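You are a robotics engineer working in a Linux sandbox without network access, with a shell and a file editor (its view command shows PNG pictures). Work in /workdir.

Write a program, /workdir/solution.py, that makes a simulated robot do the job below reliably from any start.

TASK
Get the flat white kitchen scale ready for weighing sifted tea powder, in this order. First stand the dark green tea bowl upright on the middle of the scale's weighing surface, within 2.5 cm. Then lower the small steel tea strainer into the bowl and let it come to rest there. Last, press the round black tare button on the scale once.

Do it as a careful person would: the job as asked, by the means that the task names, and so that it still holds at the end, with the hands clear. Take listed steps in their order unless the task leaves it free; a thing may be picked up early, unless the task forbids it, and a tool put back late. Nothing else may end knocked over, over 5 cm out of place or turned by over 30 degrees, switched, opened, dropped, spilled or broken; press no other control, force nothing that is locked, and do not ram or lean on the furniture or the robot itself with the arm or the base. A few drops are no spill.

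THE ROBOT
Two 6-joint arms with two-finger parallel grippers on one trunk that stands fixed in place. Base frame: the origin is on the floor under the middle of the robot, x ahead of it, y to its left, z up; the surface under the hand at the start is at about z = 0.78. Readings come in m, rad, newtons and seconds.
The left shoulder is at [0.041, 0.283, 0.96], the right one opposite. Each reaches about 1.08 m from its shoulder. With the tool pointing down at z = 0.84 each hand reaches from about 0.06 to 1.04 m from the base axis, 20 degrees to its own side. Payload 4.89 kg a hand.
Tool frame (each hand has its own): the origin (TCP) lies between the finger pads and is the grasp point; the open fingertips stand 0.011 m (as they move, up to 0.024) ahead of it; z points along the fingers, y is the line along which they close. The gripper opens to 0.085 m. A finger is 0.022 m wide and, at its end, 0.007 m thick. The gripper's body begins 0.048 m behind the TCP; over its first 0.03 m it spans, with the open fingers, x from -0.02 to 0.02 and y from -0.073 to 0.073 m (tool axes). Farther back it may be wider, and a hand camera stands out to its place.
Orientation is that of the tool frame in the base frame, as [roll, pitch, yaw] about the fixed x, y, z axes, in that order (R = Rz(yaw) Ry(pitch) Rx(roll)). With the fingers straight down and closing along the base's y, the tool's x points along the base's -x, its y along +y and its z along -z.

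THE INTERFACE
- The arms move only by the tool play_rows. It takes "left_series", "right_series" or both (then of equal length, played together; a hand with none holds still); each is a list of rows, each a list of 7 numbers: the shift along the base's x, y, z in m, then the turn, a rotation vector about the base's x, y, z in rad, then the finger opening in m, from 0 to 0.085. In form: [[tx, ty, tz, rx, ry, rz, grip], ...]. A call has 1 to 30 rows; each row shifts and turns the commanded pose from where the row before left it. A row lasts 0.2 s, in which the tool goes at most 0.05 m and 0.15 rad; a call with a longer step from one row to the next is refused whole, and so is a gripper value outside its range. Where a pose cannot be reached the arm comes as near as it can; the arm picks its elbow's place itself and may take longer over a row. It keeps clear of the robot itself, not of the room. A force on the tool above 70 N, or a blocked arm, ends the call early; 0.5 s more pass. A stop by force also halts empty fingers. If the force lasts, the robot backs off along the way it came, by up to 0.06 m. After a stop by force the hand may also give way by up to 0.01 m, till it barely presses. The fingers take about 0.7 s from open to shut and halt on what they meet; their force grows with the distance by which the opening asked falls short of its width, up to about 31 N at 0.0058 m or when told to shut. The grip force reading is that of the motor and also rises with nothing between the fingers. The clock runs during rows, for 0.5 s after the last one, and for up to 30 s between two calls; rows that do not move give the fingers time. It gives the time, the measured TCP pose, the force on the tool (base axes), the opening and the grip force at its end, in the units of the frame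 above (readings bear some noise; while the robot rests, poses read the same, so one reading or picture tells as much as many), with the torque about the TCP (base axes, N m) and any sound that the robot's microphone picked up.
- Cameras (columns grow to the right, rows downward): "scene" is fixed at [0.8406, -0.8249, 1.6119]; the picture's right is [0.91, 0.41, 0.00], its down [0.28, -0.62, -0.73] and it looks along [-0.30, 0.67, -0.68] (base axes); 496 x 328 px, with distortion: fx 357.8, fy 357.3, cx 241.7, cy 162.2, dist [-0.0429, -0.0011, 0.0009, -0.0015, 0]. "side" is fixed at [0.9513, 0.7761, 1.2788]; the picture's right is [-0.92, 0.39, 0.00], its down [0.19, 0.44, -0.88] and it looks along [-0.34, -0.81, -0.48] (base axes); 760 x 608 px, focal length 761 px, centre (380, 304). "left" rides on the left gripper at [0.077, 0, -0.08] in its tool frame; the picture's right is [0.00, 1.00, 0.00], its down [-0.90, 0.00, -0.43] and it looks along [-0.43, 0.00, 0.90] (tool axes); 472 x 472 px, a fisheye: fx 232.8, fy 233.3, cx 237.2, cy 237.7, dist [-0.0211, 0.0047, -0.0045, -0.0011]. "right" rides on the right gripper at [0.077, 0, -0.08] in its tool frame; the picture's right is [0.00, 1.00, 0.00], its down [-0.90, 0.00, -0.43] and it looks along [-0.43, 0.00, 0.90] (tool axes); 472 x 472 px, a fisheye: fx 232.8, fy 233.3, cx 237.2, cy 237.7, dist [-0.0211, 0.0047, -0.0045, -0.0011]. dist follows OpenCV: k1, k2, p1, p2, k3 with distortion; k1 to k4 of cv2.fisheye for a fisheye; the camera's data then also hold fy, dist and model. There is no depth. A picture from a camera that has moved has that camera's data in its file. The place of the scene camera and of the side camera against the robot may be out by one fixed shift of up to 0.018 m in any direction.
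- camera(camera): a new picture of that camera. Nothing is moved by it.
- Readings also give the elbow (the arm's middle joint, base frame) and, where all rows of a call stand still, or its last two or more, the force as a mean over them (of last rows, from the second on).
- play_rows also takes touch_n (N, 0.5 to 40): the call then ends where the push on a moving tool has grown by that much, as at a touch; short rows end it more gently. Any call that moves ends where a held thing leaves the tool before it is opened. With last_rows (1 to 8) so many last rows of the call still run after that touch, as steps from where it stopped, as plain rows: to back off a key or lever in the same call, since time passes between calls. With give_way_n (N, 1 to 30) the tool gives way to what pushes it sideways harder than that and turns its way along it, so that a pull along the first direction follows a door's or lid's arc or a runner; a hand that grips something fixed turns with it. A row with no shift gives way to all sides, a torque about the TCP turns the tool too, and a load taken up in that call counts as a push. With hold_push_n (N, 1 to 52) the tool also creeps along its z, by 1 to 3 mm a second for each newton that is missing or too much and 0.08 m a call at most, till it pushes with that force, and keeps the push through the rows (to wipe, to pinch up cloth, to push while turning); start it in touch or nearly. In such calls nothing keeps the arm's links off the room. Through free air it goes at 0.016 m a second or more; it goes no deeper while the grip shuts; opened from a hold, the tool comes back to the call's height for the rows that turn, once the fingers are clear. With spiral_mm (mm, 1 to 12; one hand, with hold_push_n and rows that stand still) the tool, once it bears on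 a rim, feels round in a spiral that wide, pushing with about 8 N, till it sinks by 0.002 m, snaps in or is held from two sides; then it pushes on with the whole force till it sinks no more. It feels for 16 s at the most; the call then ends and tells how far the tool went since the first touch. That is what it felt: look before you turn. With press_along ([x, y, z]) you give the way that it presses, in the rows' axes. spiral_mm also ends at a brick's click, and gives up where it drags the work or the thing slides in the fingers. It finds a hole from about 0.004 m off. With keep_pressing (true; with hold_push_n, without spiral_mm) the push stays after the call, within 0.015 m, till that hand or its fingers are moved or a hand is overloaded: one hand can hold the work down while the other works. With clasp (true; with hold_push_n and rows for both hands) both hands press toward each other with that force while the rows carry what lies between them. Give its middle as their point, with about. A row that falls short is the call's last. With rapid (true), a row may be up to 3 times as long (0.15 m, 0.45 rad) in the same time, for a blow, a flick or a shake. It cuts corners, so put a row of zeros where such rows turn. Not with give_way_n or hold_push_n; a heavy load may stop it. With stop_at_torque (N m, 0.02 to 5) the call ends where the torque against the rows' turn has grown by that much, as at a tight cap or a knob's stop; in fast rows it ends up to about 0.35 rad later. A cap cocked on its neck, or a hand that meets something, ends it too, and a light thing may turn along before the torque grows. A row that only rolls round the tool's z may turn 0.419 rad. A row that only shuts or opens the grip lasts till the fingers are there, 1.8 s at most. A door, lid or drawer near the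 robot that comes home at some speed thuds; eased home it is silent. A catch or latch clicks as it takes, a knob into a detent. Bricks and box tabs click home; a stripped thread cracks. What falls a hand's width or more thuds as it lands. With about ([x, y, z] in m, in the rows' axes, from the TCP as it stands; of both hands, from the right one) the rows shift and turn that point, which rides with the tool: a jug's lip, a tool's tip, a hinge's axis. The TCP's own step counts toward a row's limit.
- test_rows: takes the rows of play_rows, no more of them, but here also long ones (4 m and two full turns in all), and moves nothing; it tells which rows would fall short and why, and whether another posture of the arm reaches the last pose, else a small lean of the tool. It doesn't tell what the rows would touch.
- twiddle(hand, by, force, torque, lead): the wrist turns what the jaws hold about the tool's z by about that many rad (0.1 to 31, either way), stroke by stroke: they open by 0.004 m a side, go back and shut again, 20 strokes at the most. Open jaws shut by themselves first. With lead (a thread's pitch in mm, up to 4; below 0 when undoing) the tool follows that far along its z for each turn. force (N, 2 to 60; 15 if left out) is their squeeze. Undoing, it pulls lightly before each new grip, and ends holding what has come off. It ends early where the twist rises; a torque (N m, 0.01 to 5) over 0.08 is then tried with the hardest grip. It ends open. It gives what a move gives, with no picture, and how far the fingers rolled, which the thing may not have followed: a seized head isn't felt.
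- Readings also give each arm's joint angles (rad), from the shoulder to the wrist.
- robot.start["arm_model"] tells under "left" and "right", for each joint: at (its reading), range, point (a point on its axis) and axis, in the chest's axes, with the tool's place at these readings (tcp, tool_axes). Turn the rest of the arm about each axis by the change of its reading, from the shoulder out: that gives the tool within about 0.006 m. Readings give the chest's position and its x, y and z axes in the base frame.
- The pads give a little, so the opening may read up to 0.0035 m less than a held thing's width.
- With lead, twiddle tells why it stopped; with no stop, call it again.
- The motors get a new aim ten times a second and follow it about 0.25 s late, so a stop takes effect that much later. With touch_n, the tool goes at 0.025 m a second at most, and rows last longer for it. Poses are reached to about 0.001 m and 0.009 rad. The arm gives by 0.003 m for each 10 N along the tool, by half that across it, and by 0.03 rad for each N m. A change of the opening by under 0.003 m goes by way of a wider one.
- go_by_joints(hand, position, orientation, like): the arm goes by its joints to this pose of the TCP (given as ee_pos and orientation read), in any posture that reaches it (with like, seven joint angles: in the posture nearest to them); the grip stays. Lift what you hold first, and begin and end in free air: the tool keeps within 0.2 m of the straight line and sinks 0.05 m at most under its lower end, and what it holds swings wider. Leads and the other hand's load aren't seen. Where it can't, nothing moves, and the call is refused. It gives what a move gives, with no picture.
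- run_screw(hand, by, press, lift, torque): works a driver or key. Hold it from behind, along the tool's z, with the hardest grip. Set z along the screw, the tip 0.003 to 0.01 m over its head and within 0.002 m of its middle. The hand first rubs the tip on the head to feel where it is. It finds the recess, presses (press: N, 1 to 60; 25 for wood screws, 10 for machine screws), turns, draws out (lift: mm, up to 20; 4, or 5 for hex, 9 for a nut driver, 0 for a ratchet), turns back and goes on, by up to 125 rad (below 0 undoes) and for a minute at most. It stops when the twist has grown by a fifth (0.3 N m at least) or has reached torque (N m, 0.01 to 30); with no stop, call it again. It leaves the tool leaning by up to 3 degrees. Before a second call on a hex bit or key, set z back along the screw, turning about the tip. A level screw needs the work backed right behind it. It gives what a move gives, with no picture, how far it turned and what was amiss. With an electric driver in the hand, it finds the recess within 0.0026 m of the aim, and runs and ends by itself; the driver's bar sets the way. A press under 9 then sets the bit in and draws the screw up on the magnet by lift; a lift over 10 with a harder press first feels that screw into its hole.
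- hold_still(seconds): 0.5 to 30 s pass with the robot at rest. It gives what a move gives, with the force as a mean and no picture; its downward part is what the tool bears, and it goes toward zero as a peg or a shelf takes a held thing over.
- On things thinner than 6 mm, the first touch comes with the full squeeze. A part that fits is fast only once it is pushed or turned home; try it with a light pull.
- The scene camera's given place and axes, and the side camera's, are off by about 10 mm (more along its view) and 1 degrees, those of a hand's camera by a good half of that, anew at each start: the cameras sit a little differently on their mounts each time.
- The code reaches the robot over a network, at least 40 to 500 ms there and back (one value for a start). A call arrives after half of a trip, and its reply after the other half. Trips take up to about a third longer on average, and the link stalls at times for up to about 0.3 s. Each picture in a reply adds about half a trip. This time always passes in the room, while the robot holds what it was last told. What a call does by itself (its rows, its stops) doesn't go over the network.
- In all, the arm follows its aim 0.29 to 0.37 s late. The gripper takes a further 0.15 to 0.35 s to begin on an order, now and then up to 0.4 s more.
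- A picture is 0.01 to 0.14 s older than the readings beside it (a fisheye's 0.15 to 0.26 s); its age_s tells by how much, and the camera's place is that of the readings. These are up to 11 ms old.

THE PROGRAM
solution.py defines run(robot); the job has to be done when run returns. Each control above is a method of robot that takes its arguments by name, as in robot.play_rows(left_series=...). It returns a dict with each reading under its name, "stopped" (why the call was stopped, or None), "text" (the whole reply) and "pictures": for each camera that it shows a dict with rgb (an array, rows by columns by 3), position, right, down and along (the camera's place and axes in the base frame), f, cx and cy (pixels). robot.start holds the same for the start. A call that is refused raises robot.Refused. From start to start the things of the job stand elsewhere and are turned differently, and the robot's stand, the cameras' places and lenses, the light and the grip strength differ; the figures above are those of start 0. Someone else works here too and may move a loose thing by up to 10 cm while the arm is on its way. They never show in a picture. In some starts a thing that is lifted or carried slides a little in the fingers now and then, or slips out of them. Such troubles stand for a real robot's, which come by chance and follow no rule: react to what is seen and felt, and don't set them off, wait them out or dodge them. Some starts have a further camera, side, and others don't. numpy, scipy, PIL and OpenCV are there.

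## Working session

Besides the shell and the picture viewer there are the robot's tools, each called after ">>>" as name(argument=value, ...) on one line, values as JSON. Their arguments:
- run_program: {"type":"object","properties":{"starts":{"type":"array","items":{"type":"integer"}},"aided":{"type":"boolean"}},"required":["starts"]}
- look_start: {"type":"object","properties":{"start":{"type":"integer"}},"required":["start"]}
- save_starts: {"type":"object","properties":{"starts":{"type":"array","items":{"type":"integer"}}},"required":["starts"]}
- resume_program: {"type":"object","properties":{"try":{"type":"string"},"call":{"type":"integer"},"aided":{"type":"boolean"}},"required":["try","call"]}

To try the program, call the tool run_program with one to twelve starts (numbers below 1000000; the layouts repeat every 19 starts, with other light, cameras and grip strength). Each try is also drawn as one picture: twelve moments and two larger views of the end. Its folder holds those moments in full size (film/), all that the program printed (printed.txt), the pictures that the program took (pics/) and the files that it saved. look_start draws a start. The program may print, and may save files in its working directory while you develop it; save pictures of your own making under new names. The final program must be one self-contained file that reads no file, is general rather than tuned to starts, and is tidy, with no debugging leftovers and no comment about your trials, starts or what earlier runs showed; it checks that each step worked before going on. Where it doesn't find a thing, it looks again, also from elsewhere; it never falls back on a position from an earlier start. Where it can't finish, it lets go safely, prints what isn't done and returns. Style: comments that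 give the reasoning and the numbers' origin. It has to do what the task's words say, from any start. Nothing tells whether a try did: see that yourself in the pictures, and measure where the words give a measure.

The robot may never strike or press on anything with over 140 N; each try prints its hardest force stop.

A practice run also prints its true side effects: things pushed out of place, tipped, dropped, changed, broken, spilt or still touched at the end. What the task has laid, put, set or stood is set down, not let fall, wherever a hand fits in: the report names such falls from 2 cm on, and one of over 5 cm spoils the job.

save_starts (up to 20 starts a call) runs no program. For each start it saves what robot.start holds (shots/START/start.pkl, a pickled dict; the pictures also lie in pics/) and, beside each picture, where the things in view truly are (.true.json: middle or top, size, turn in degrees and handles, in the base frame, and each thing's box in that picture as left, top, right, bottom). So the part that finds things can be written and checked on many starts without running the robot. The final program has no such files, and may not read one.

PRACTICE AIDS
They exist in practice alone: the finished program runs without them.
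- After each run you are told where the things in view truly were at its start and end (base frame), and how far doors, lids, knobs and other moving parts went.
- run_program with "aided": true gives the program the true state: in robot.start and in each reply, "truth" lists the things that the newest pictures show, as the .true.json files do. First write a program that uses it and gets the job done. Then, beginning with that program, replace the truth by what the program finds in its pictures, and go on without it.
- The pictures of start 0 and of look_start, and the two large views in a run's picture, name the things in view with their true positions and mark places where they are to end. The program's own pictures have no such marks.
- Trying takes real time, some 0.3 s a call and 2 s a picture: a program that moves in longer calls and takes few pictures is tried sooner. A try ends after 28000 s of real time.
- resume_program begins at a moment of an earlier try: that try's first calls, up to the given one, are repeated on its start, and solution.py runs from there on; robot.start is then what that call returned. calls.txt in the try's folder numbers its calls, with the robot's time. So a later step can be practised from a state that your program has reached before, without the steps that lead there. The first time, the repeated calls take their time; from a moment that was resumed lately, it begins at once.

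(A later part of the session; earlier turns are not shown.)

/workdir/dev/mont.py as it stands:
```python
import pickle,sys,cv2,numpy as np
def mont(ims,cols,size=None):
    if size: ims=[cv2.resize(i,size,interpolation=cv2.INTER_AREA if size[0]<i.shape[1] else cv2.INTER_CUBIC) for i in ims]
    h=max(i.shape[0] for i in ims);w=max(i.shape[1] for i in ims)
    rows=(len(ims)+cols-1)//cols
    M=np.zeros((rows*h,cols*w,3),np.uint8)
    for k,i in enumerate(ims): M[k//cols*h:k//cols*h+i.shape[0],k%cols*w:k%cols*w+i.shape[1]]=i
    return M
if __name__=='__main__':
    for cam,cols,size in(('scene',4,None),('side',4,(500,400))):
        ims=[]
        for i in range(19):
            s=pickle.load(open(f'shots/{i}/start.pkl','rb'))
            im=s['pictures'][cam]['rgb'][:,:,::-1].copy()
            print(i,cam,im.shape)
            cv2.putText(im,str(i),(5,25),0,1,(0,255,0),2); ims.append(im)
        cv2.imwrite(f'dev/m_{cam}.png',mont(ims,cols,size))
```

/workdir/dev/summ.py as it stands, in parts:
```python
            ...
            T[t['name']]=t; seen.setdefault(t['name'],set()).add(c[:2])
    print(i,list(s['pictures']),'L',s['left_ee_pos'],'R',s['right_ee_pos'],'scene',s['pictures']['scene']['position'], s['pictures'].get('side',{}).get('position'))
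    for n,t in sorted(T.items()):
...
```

View /workdir/dev/m_scene.png

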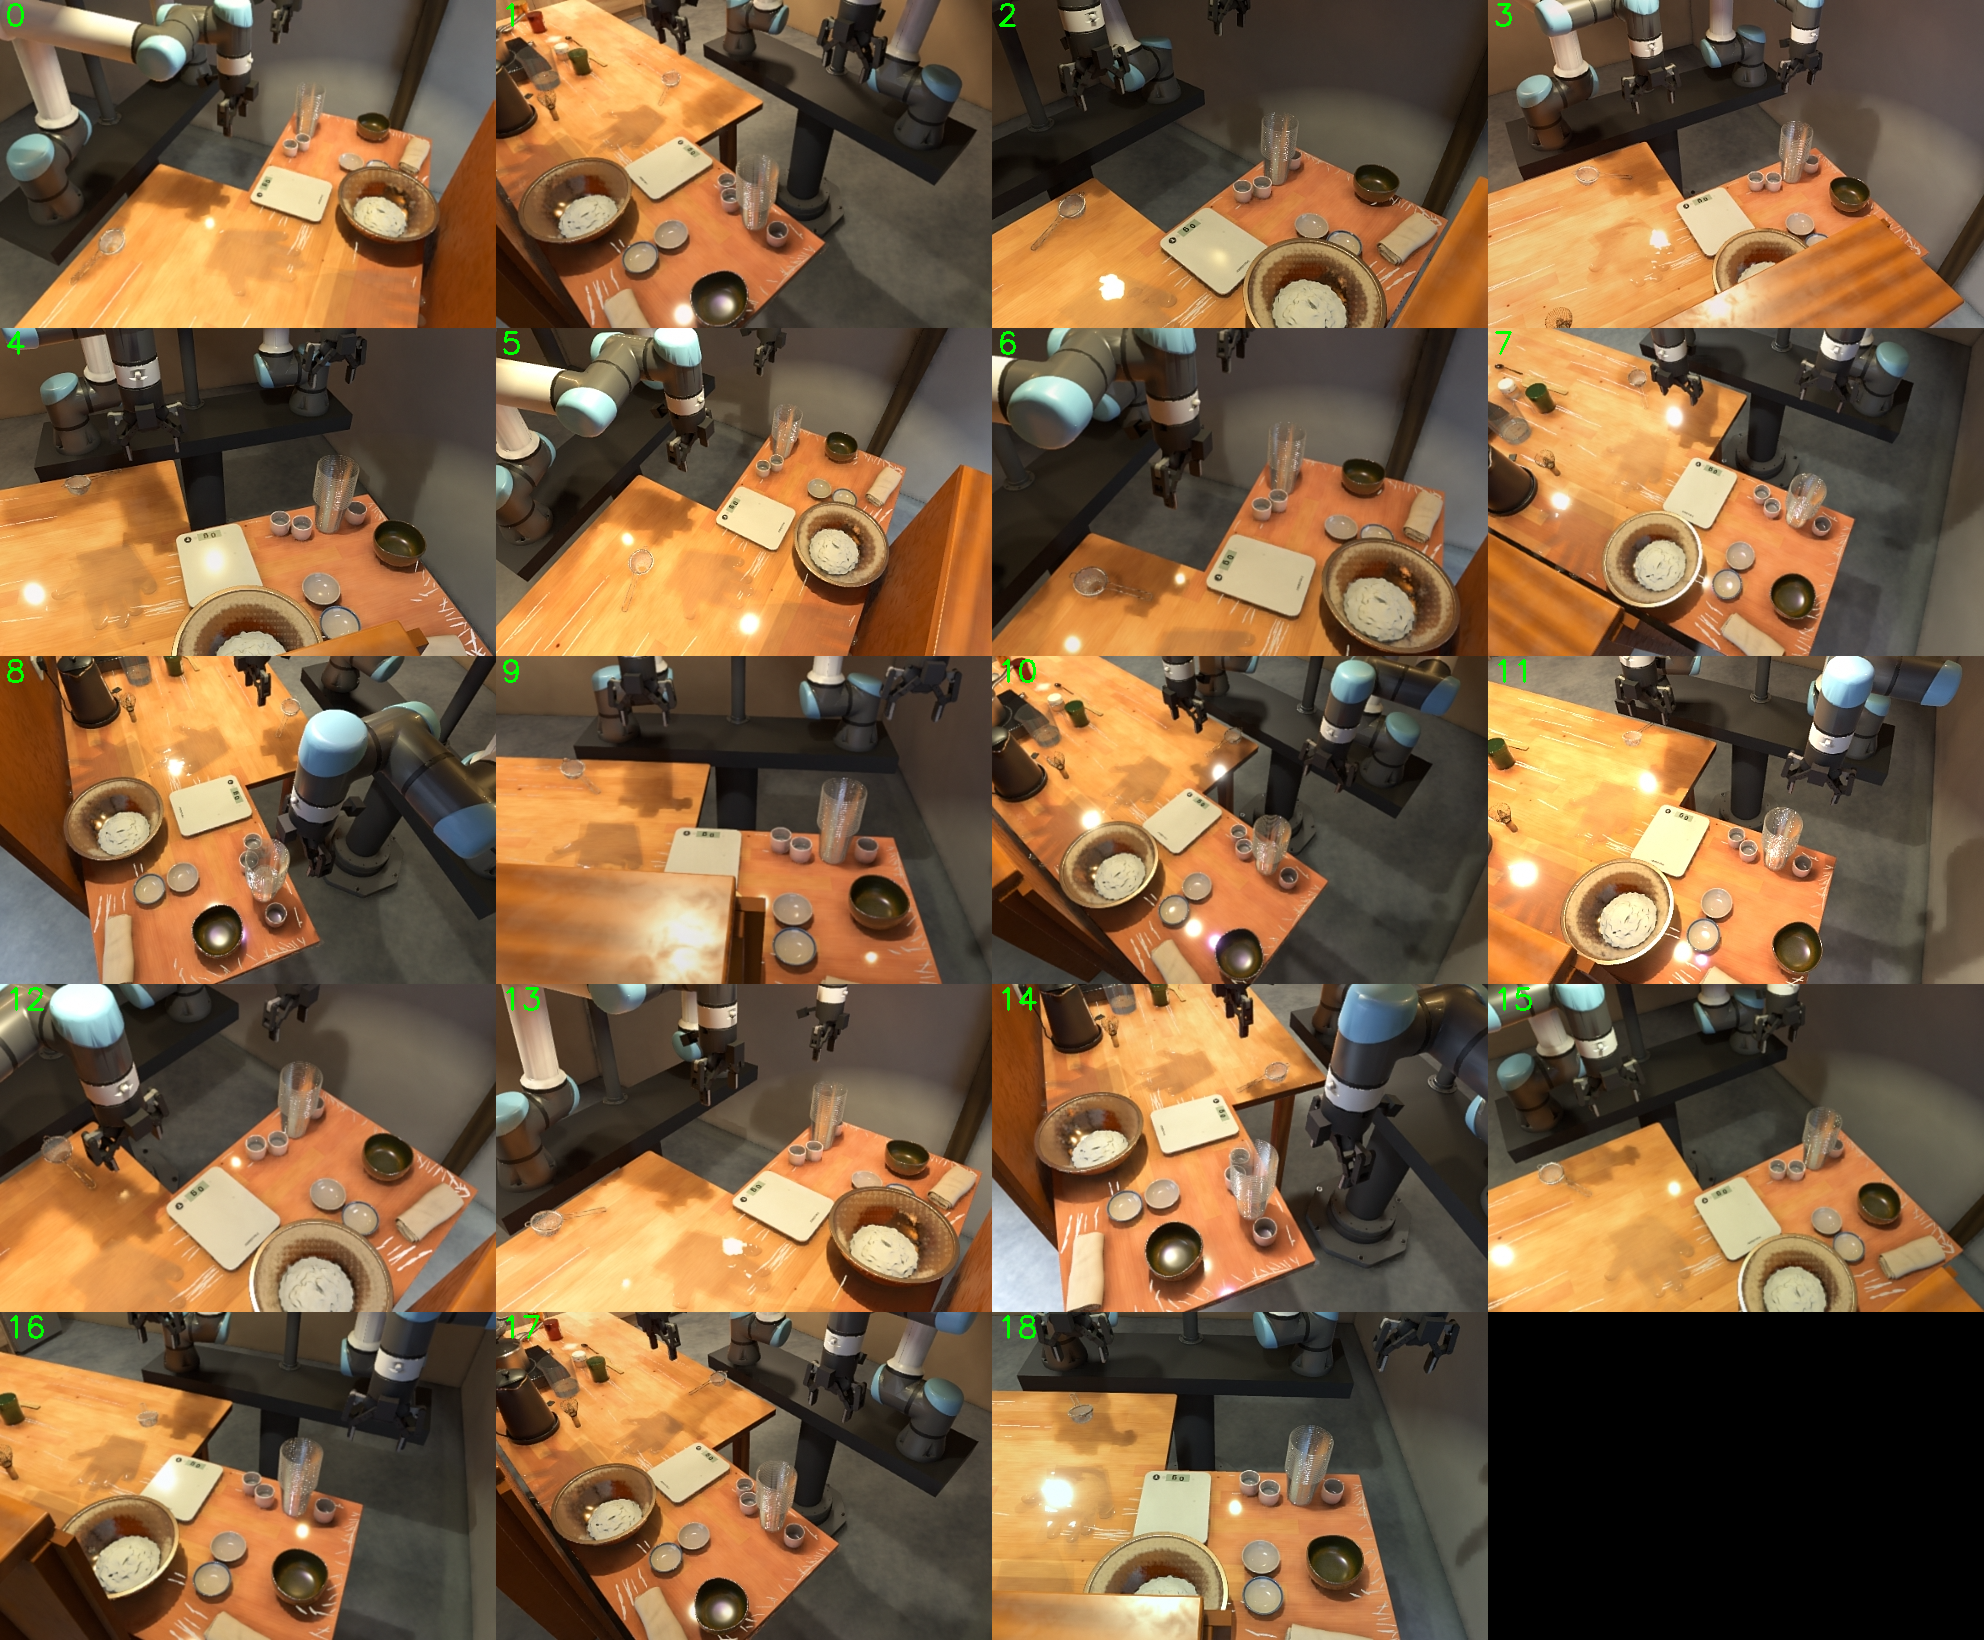

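View /workdir/dev/m_side.png

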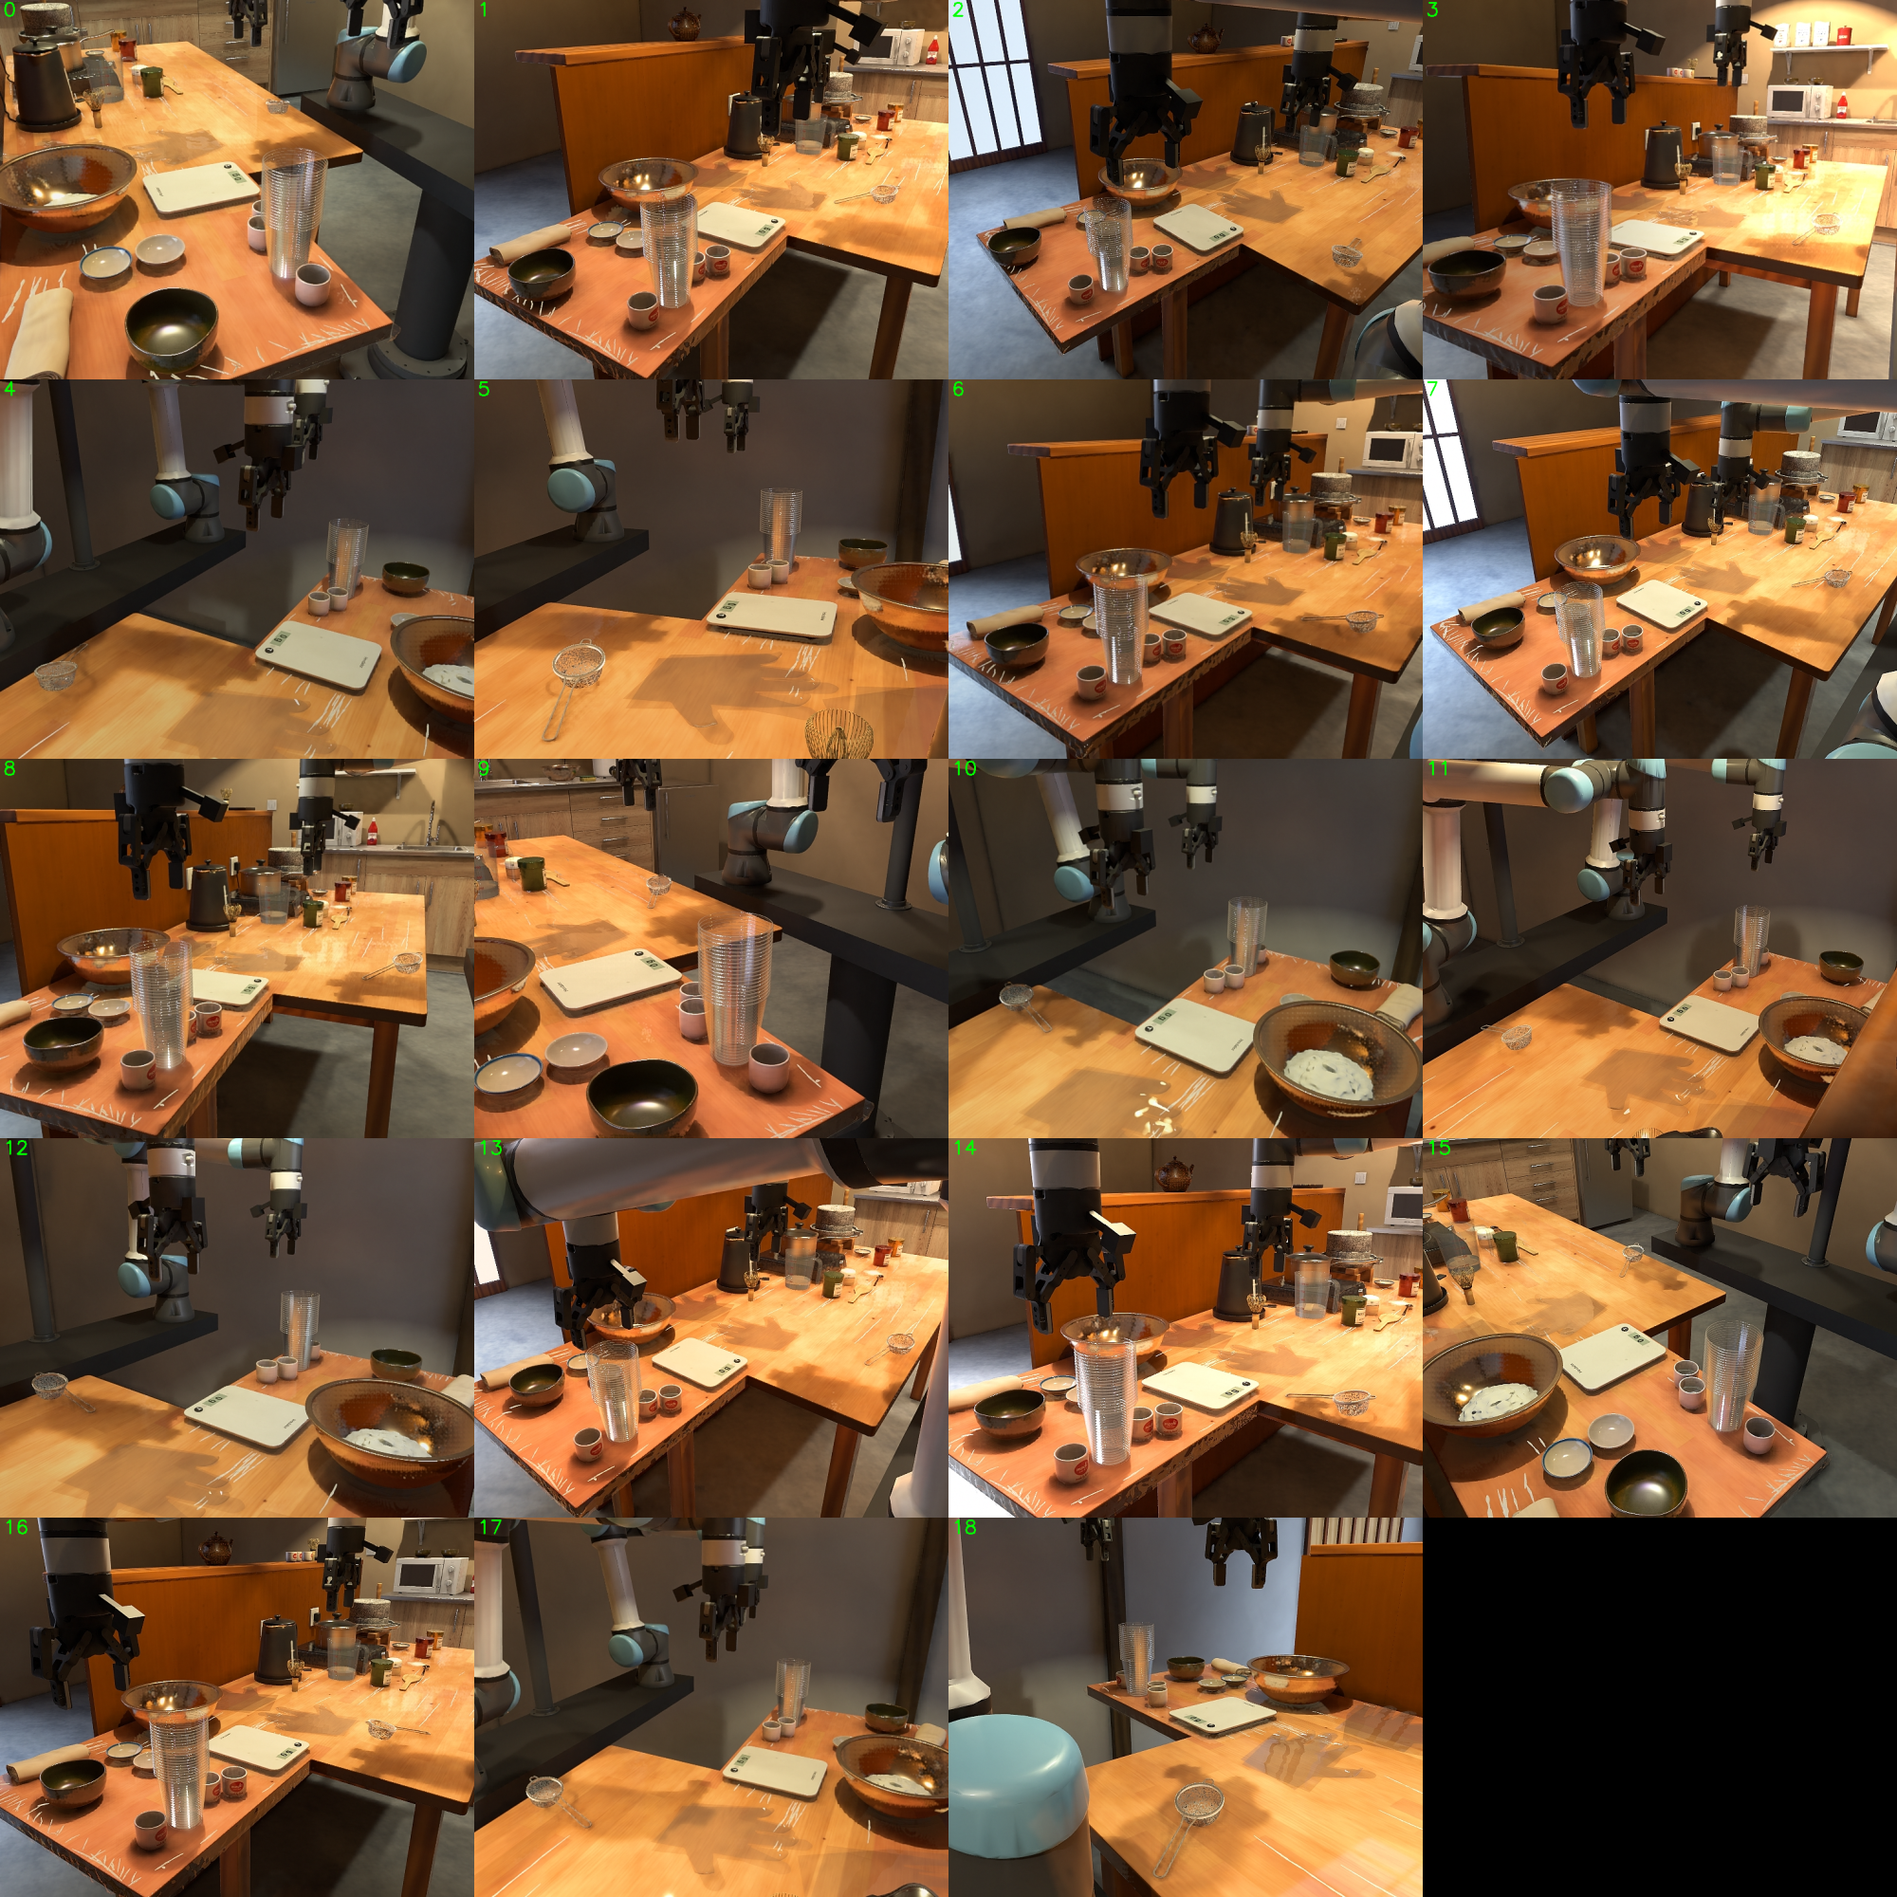

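```bash
cd /workdir; cat > dev/crop.py <<'E'
import pickle,json,cv2,numpy as np,sys
sys.path.insert(0,'dev')
from mont import mont
for name,out,ids in(('tea strainer','st',[5,18,14,16,6,12,17,3,8]),('tea bowl','bo',[0,9,15,3,8,5])):
    ims=[]
    for i in ids:
        s=pickle.load(open(f'shots/{i}/start.pkl','rb'))
        im=s['pictures']['side']['rgb'][:,:,::-1]
        t=[t for t in json.load(open(f'shots/{i}/pics/000_side.true.json'))['things'] if t['name']==name][0]
        l,tp,r,b=t['box']; cx,cy=(l+r)/2,(tp+b)/2; h=max(r-l,b-tp)/2+12
        k=300/h
        ims.append(cv2.warpAffine(im,np.array([[k,0,300-k*cx],[0,k,300-k*cy]]),(600,600),flags=cv2.INTER_CUBIC))
    cv2.imwrite(f'dev/c_{out}.png',mont(ims,3,(500,500)))
E
python3 dev/crop.py
```

```text
(no output)
```

View /workdir/dev/c_st.png

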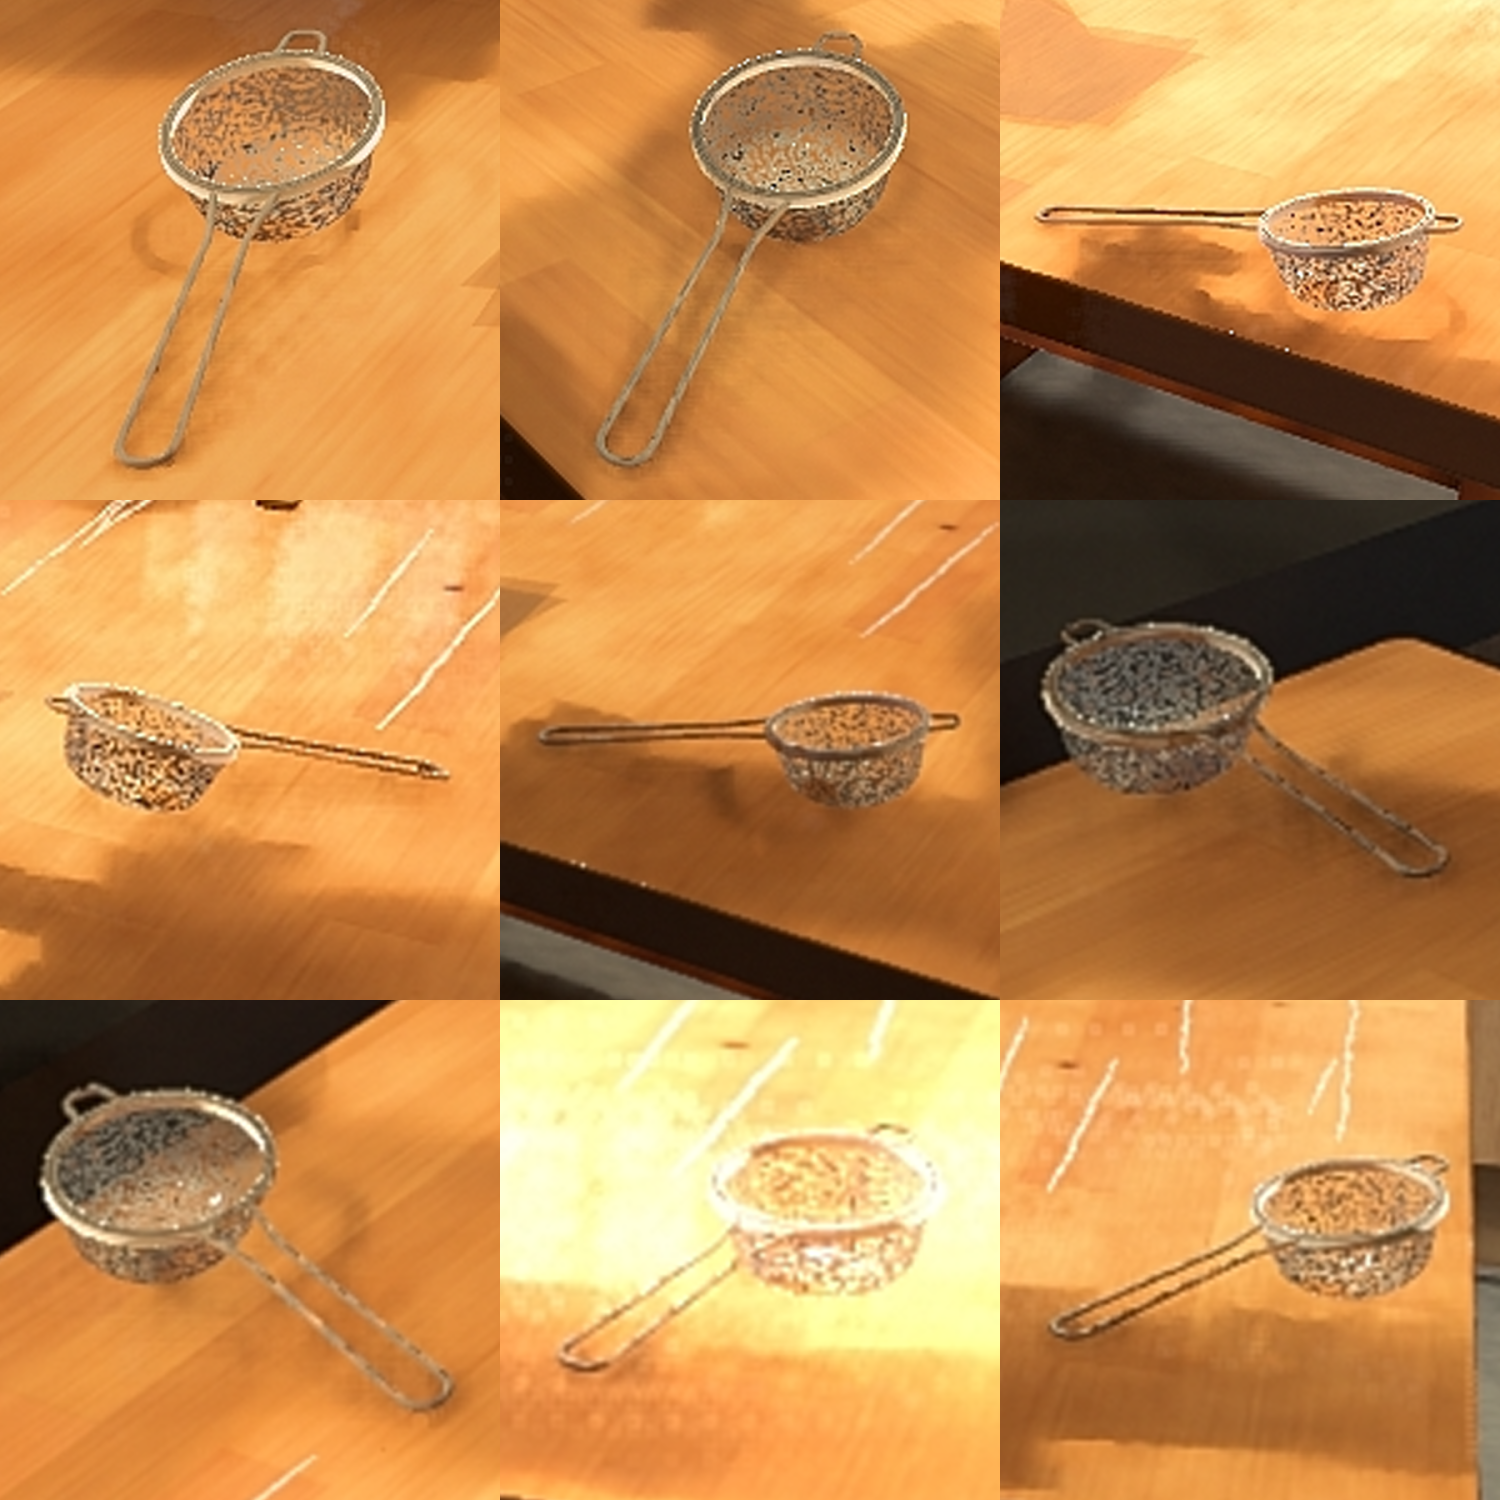

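View /workdir/dev/c_bo.png

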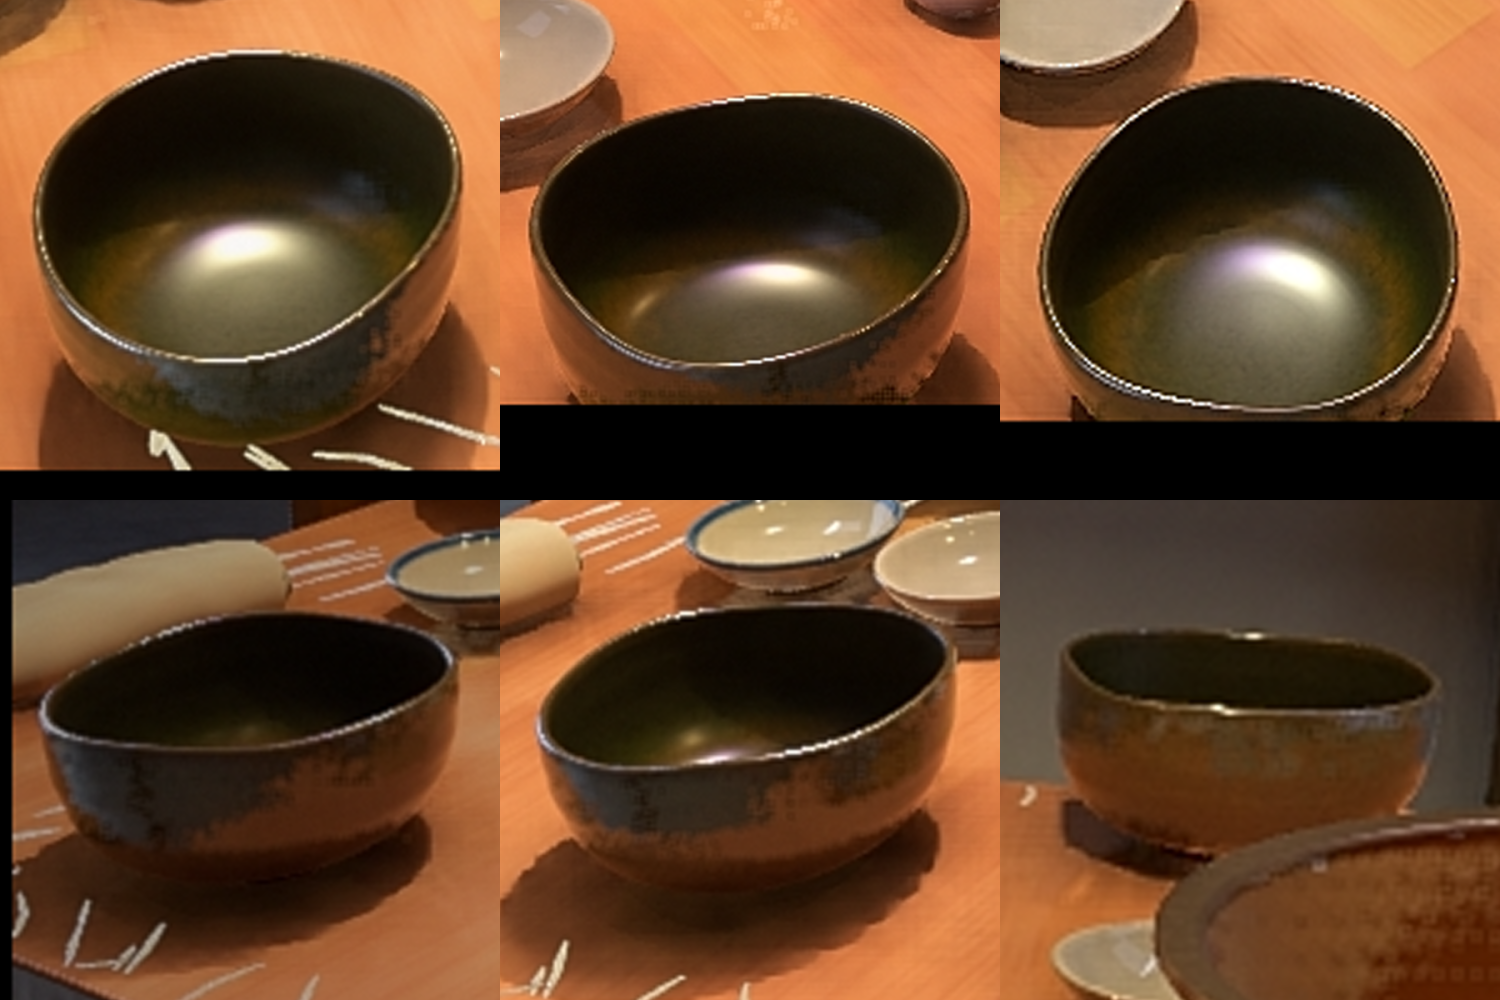

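```bash
cd /workdir; python3 - <<'E'
import pickle,cv2,sys
sys.path.insert(0,'dev')
from mont import mont
ims=[]
for i in [1,2,3,8,11,16]:
    s=pickle.load(open(f'shots/{i}/start.pkl','rb'))
    for c in('right','left'):
        im=s['pictures'][c]['rgb'][:,:,::-1].copy(); cv2.putText(im,str(i),(5,25),0,1,(0,255,0),2); ims.append(im)
cv2.imwrite('dev/m_hand.png',mont(ims,4))
import numpy as np
from scipy.spatial.transform import Rotation as R
for i in range(19):
    s=pickle.load(open(f'shots/{i}/start.pkl','rb'))
    p=s['pictures']['right']; Rm=R.from_euler('xyz',s['right_orientation']).as_matrix()
    print(i,p['rgb'].shape,p['f'],p['fy'],p['cx'],p['cy'],p['dist'],np.round(Rm.T@(p['position']-s['right_ee_pos']),4),np.round(Rm.T@p['along'],3))
E
```

```text
0 (472, 472, 3) 232.8 233.3 237.2 237.7 [-0.0211  0.0047 -0.0045 -0.0011] [ 0.0763  0.0013 -0.0798] [-0.43   0.     0.903]
1 (472, 472, 3) 232.8 233.3 237.2 237.7 [-0.0211  0.0047 -0.0045 -0.0011] [ 0.0779 -0.001  -0.0798] [-0.43   0.     0.903]
2 (472, 472, 3) 232.8 233.3 237.2 237.7 [-0.0211  0.0047 -0.0045 -0.0011] [ 0.0753 -0.0003 -0.0788] [-0.43   0.     0.903]
3 (472, 472, 3) 232.8 233.3 237.2 237.7 [-0.0211  0.0047 -0.0045 -0.0011] [ 0.0776 -0.0008 -0.0796] [-0.431  0.001  0.902]
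4 (472, 472, 3) 232.8 233.3 237.2 237.7 [-0.0211  0.0047 -0.0045 -0.0011] [ 0.078   0.0005 -0.0798] [-0.43   0.     0.903]
5 (472, 472, 3) 232.8 233.3 237.2 237.7 [-0.0211  0.0047 -0.0045 -0.0011] [ 0.0783 -0.0005 -0.0799] [-0.43   0.001  0.903]
6 (472, 472, 3) 232.8 233.3 237.2 237.7 [-0.0211  0.0047 -0.0045 -0.0011] [ 0.0759 -0.0005 -0.0796] [-0.43  -0.001  0.903]
7 (472, 472, 3) 232.8 233.3 237.2 237.7 [-0.0211  0.0047 -0.0045 -0.0011] [ 0.076   0.0007 -0.0796] [-0.432  0.     0.902]
8 (472, 472, 3) 232.8 233.3 237.2 237.7 [-0.0211  0.0047 -0.0045 -0.0011] [ 0.0767 -0.0011 -0.0799] [-0.432  0.     0.902]
9 (472, 472, 3) 232.8 233.3 237.2 237.7 [-0.0211  0.0047 -0.0045 -0.0011] [ 0.078   0.0015 -0.0799] [-0.431  0.001  0.903]
10 (472, 472, 3) 232.8 233.3 237.2 237.7 [-0.0211  0.0047 -0.0045 -0.0011] [ 0.076   0.0012 -0.0798] [-0.431 -0.001  0.902]
11 (472, 472, 3) 232.8 233.3 237.2 237.7 [-0.0211  0.0047 -0.0045 -0.0011] [ 0.0783  0.0004 -0.0798] [-0.43   0.     0.903]
12 (472, 472, 3) 232.8 233.3 237.2 237.7 [-0.0211  0.0047 -0.0045 -0.0011] [ 0.0757  0.0007 -0.0799] [-0.429 -0.001  0.903]
13 (472, 472, 3) 232.8 233.3 237.2 237.7 [-0.0211  0.0047 -0.0045 -0.0011] [ 0.0777 -0.0005 -0.0799] [-0.432 -0.001  0.902]
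14 (472, 472, 3) 232.8 233.3 237.2 237.7 [-0.0211  0.0047 -0.0045 -0.0011] [ 0.0766  0.0011 -0.0798] [-0.431  0.002  0.902]
15 (472, 472, 3) 232.8 233.3 237.2 237.7 [-0.0211  0.0047 -0.0045 -0.0011] [ 0.0761  0.0005 -0.0799] [-0.43  -0.001  0.903]
16 (472, 472, 3) 232.8 233.3 237.2 237.7 [-0.0211  0.0047 -0.0045 -0.0011] [ 0.077   0.0009 -0.0799] [-0.431 -0.001  0.903]
17 (472, 472, 3) 232.8 233.3 237.2 237.7 [-0.0211  0.0047 -0.0045 -0.0011] [ 0.0775 -0.0008 -0.0798] [-0.431  0.001  0.903]
18 (472, 472, 3) 232.8 233.3 237.2 237.7 [-0.0211  0.0047 -0.0045 -0.0011] [ 0.0777 -0.0005 -0.0801] [-0.43  -0.001  0.903]
```

View /workdir/dev/m_hand.png

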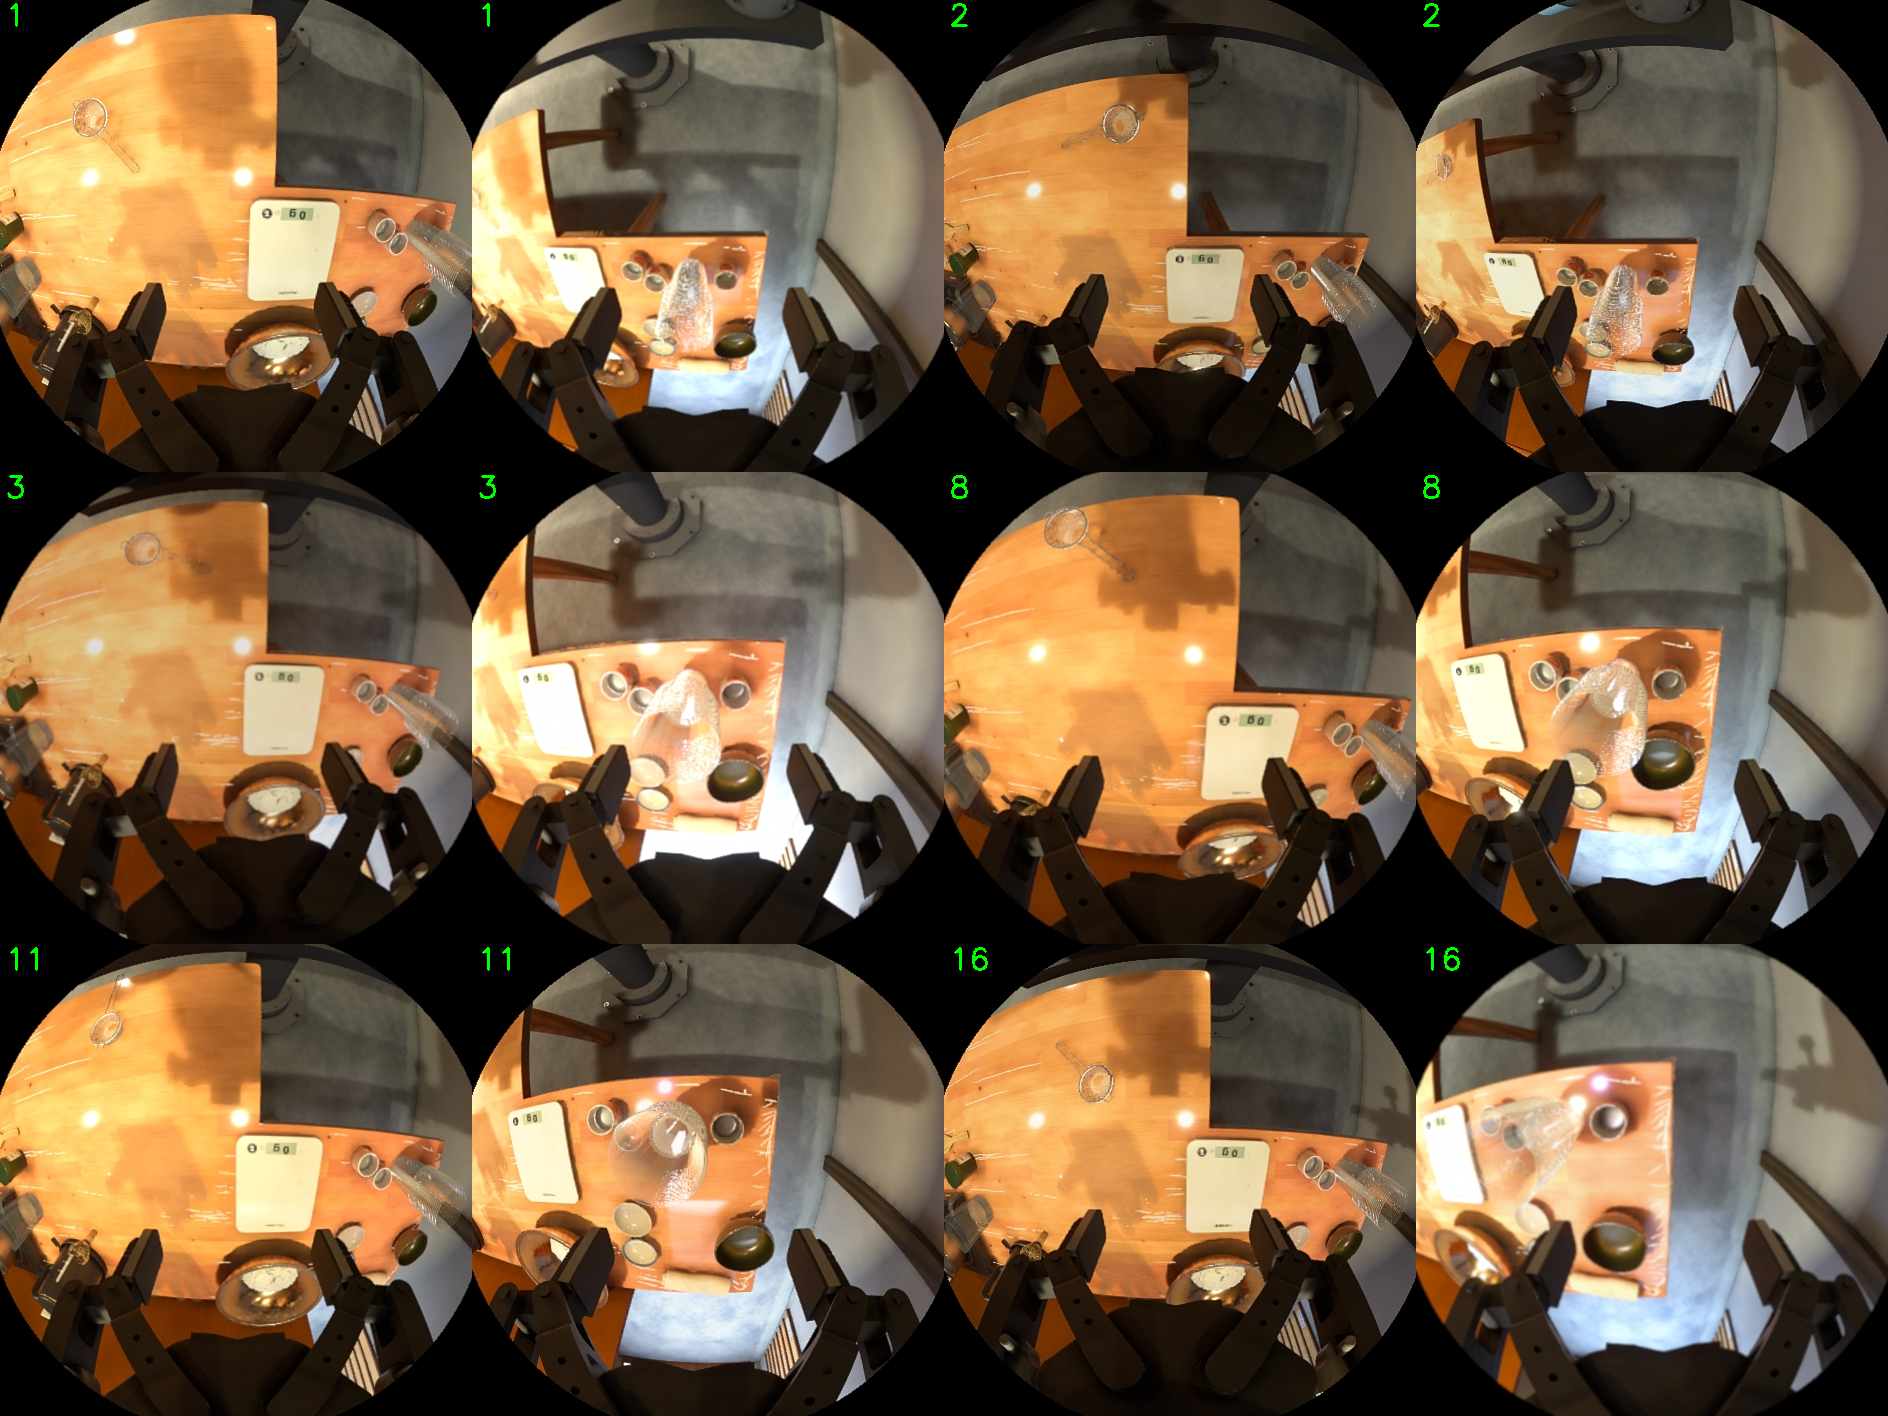

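```bash
cd /workdir; cat > solution.py <<'E'
import numpy as np, pickle
from scipy.spatial.transform import Rotation as Rot
TABLE=0.78
def down(yaw,lean=0.0):
    # tool x points to heading yaw; lean>0 raises the tool's +x side
    return Rot.from_euler('z',yaw)*Rot.from_euler('y',-lean)*Rot.from_euler('x',np.pi)
def u(a): return np.array([np.cos(a),np.sin(a),0.])
class Bot:
    def __init__(s,robot):
        s.r=robot; s.last=robot.start; s.grip={'left':.085,'right':.085}; s.truth={}; s.note(robot.start); s.log=[]
    def note(s,rep):
        if 'left_ee_pos' in rep: s.last=rep
        t=rep.get('truth')
        if t:
            if isinstance(t,dict): t=t['things']
            for x in t: s.truth[x['name']]=x
    def pos(s,h): return np.array(s.last[h+'_ee_pos'])
    def rot(s,h): return Rot.from_euler('xyz',s.last[h+'_orientation'])
    def play(s,h,rows,**k):
        rep=s.r.play_rows(**{h+'_series':[list(map(float,r)) for r in rows]},**k); s.note(rep)
        print(h,'t',rep['t'],rep[h+'_ee_pos'],rep[h+'_orientation'],'F',rep[h+'_contact_force'],'T',rep[h+'_torque'],'w',rep[h+'_width'],rep[h+'_finger_force'],'stop',rep['stopped'],list(rep['pictures']),[k for k in rep if k not in s.r.start])
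        if k or len(s.log)<1: print(rep['text'])
        return rep
    def move(s,h,p,R=None,grip=None,step=.035,**k):
        if grip is not None: s.grip[h]=grip
        d=np.array(p)-s.pos(h); w=np.zeros(3) if R is None else (R*s.rot(h).inv()).as_rotvec()
        n=max(2,int(np.ceil(max(np.linalg.norm(d)/step,np.linalg.norm(w)/.13))))
        rows=[[*(d/n),*(w/n),s.grip[h]]]*n
        for i in range(0,n,30):
            rep=s.play(h,rows[i:i+30],**k)
            if rep['stopped']: break
        return rep
    def fingers(s,h,g):
        s.grip[h]=g; return s.play(h,[[0]*6+[g]]*3)
    def look(s,c,tag):
        rep=s.r.camera(camera=c); s.note(rep)
        if not s.log: print(rep['text'],list(rep))
        s.log.append(dict(tag=tag,cam=c,pic=rep['pictures'][c],read={k:v for k,v in s.last.items() if k not in('pictures','truth')},truth=dict(s.truth)))
def run(robot):
    b=Bot(robot)
    try: job(b)
    finally: pickle.dump(b.log,open('log.pkl','wb'))
def job(b):
    Z=np.array([0,0,1.]); xy=lambda p:np.array([p[0],p[1],0.])
    L,R='left','right'
    st=b.truth['tea strainer']
    b.move(R,[.45,-.38,1.10],down(np.pi)); b.look(R,'over_st')
    c=xy(b.truth['tea bowl']['centre'])
    b.move(L,c+1.08*Z,down(np.pi)); b.look(L,'over_bowl')
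    a=np.radians(80)
    c=xy(b.truth['tea bowl']['centre'])
    b.move(L,c+.058*u(a)+.90*Z,down(a+np.pi/2)); b.look(L,'near_bowl')
    c=xy(b.truth['tea bowl']['centre'])
    b.move(L,c+.058*u(a)+.89*Z,grip=.04)
    print(b.r.hold_still(seconds=1)['text'])
    b.move(L,c+.058*u(a)+.838*Z,step=.01,touch_n=8)
    b.fingers(L,0); b.look(L,'grip_bowl'); b.look('side','grip_bowl'); print(b.truth['tea bowl'])
    b.move(L,b.pos(L)+.07*Z,step=.015); b.look(L,'lift_bowl'); b.look('side','lift_bowl'); print(b.truth['tea bowl'])
    print(b.r.hold_still(seconds=1)['text'])
    pan=np.array(b.truth['kitchen scale pan']['top'])
    off=b.pos(L)-np.array(b.truth['tea bowl']['centre'])
    b.move(L,xy(off)+[pan[0]+.09,pan[1]+.2,b.pos(L)[2]],step=.025)
    b.move(L,xy(off)+xy(pan)+b.pos(L)[2]*Z,step=.025); b.look(L,'over_pan'); print(b.truth['tea bowl'])
    b.move(L,b.pos(L)-.06*Z,step=.004,touch_n=4); b.look(L,'on_pan'); print(b.truth['tea bowl'])
    b.fingers(L,.035)
    b.move(L,b.pos(L)+.08*Z); b.look(L,'left_pan'); print(b.truth['tea bowl'])
    b.move(L,xy(b.pos(L))+1.1*Z,grip=.085); b.look(L,'left_pan2')
    b.move(L,[.6,.42,1.12],down(np.pi))
    st=b.truth['tea strainer']; yaw=np.radians(st['yaw']); h=xy(st['handles'][0])
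    b.move(R,h+.95*Z,down(yaw)); b.look(R,'st1')
    st=b.truth['tea strainer']; yaw=np.radians(st['yaw']); h=xy(st['handles'][0])
    b.move(R,h+.87*Z,down(yaw)); b.look(R,'st2')
    st=b.truth['tea strainer']; yaw=np.radians(st['yaw']); h=xy(st['handles'][0])
    b.move(R,h+.83*Z,down(yaw),grip=.045)
    b.move(R,h+.807*Z,step=.006,touch_n=6)
    b.fingers(R,0); b.look(R,'grip_st'); b.look('side','grip_st'); print(b.truth['tea strainer'])
    b.move(R,b.pos(R)+.04*Z,step=.012); b.look(R,'lift_st'); print(b.truth['tea strainer'])
    c=xy(b.truth['tea bowl']['centre']); a=np.pi/2
    b.move(R,c-.22*u(a)+.93*Z,down(a,-np.radians(27)),step=.03); b.look(R,'carry_st')
    b.move(R,c-.078*u(a)+.93*Z,step=.03); b.look(R,'over_st2'); b.look('side','over_st2'); print(b.truth['tea strainer'])
    b.move(R,b.pos(R)-.07*Z,step=.003,touch_n=2.5); b.look(R,'in_st'); b.look('side','in_st'); print(b.truth['tea strainer'])
    b.fingers(R,.04); b.look(R,'rel_st'); b.look('side','rel_st'); print(b.truth['tea strainer'])
    b.move(R,b.pos(R)+.08*Z)
    t=np.array(b.truth['kitchen scale tare button']['handles'][0])
    b.move(R,xy(t)+.96*Z,down(np.pi),grip=.085); b.look(R,'btn1')
    b.move(R,xy(t)+.87*Z); b.look(R,'btn2')
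    b.move(R,xy(t)+.84*Z,grip=0); b.fingers(R,0); b.look(R,'btn3')
    b.play(R,[[0,0,-.001,0,0,0,0]]*24+[[0,0,.01,0,0,0,0]]*2,touch_n=6,last_rows=2)
    b.move(R,xy(t)+.87*Z,grip=.085); b.look(R,'btn4')
    b.move(R,xy(t)+1.05*Z); b.look(R,'end'); b.look('side','end')
E
```

```text
(no output)
```

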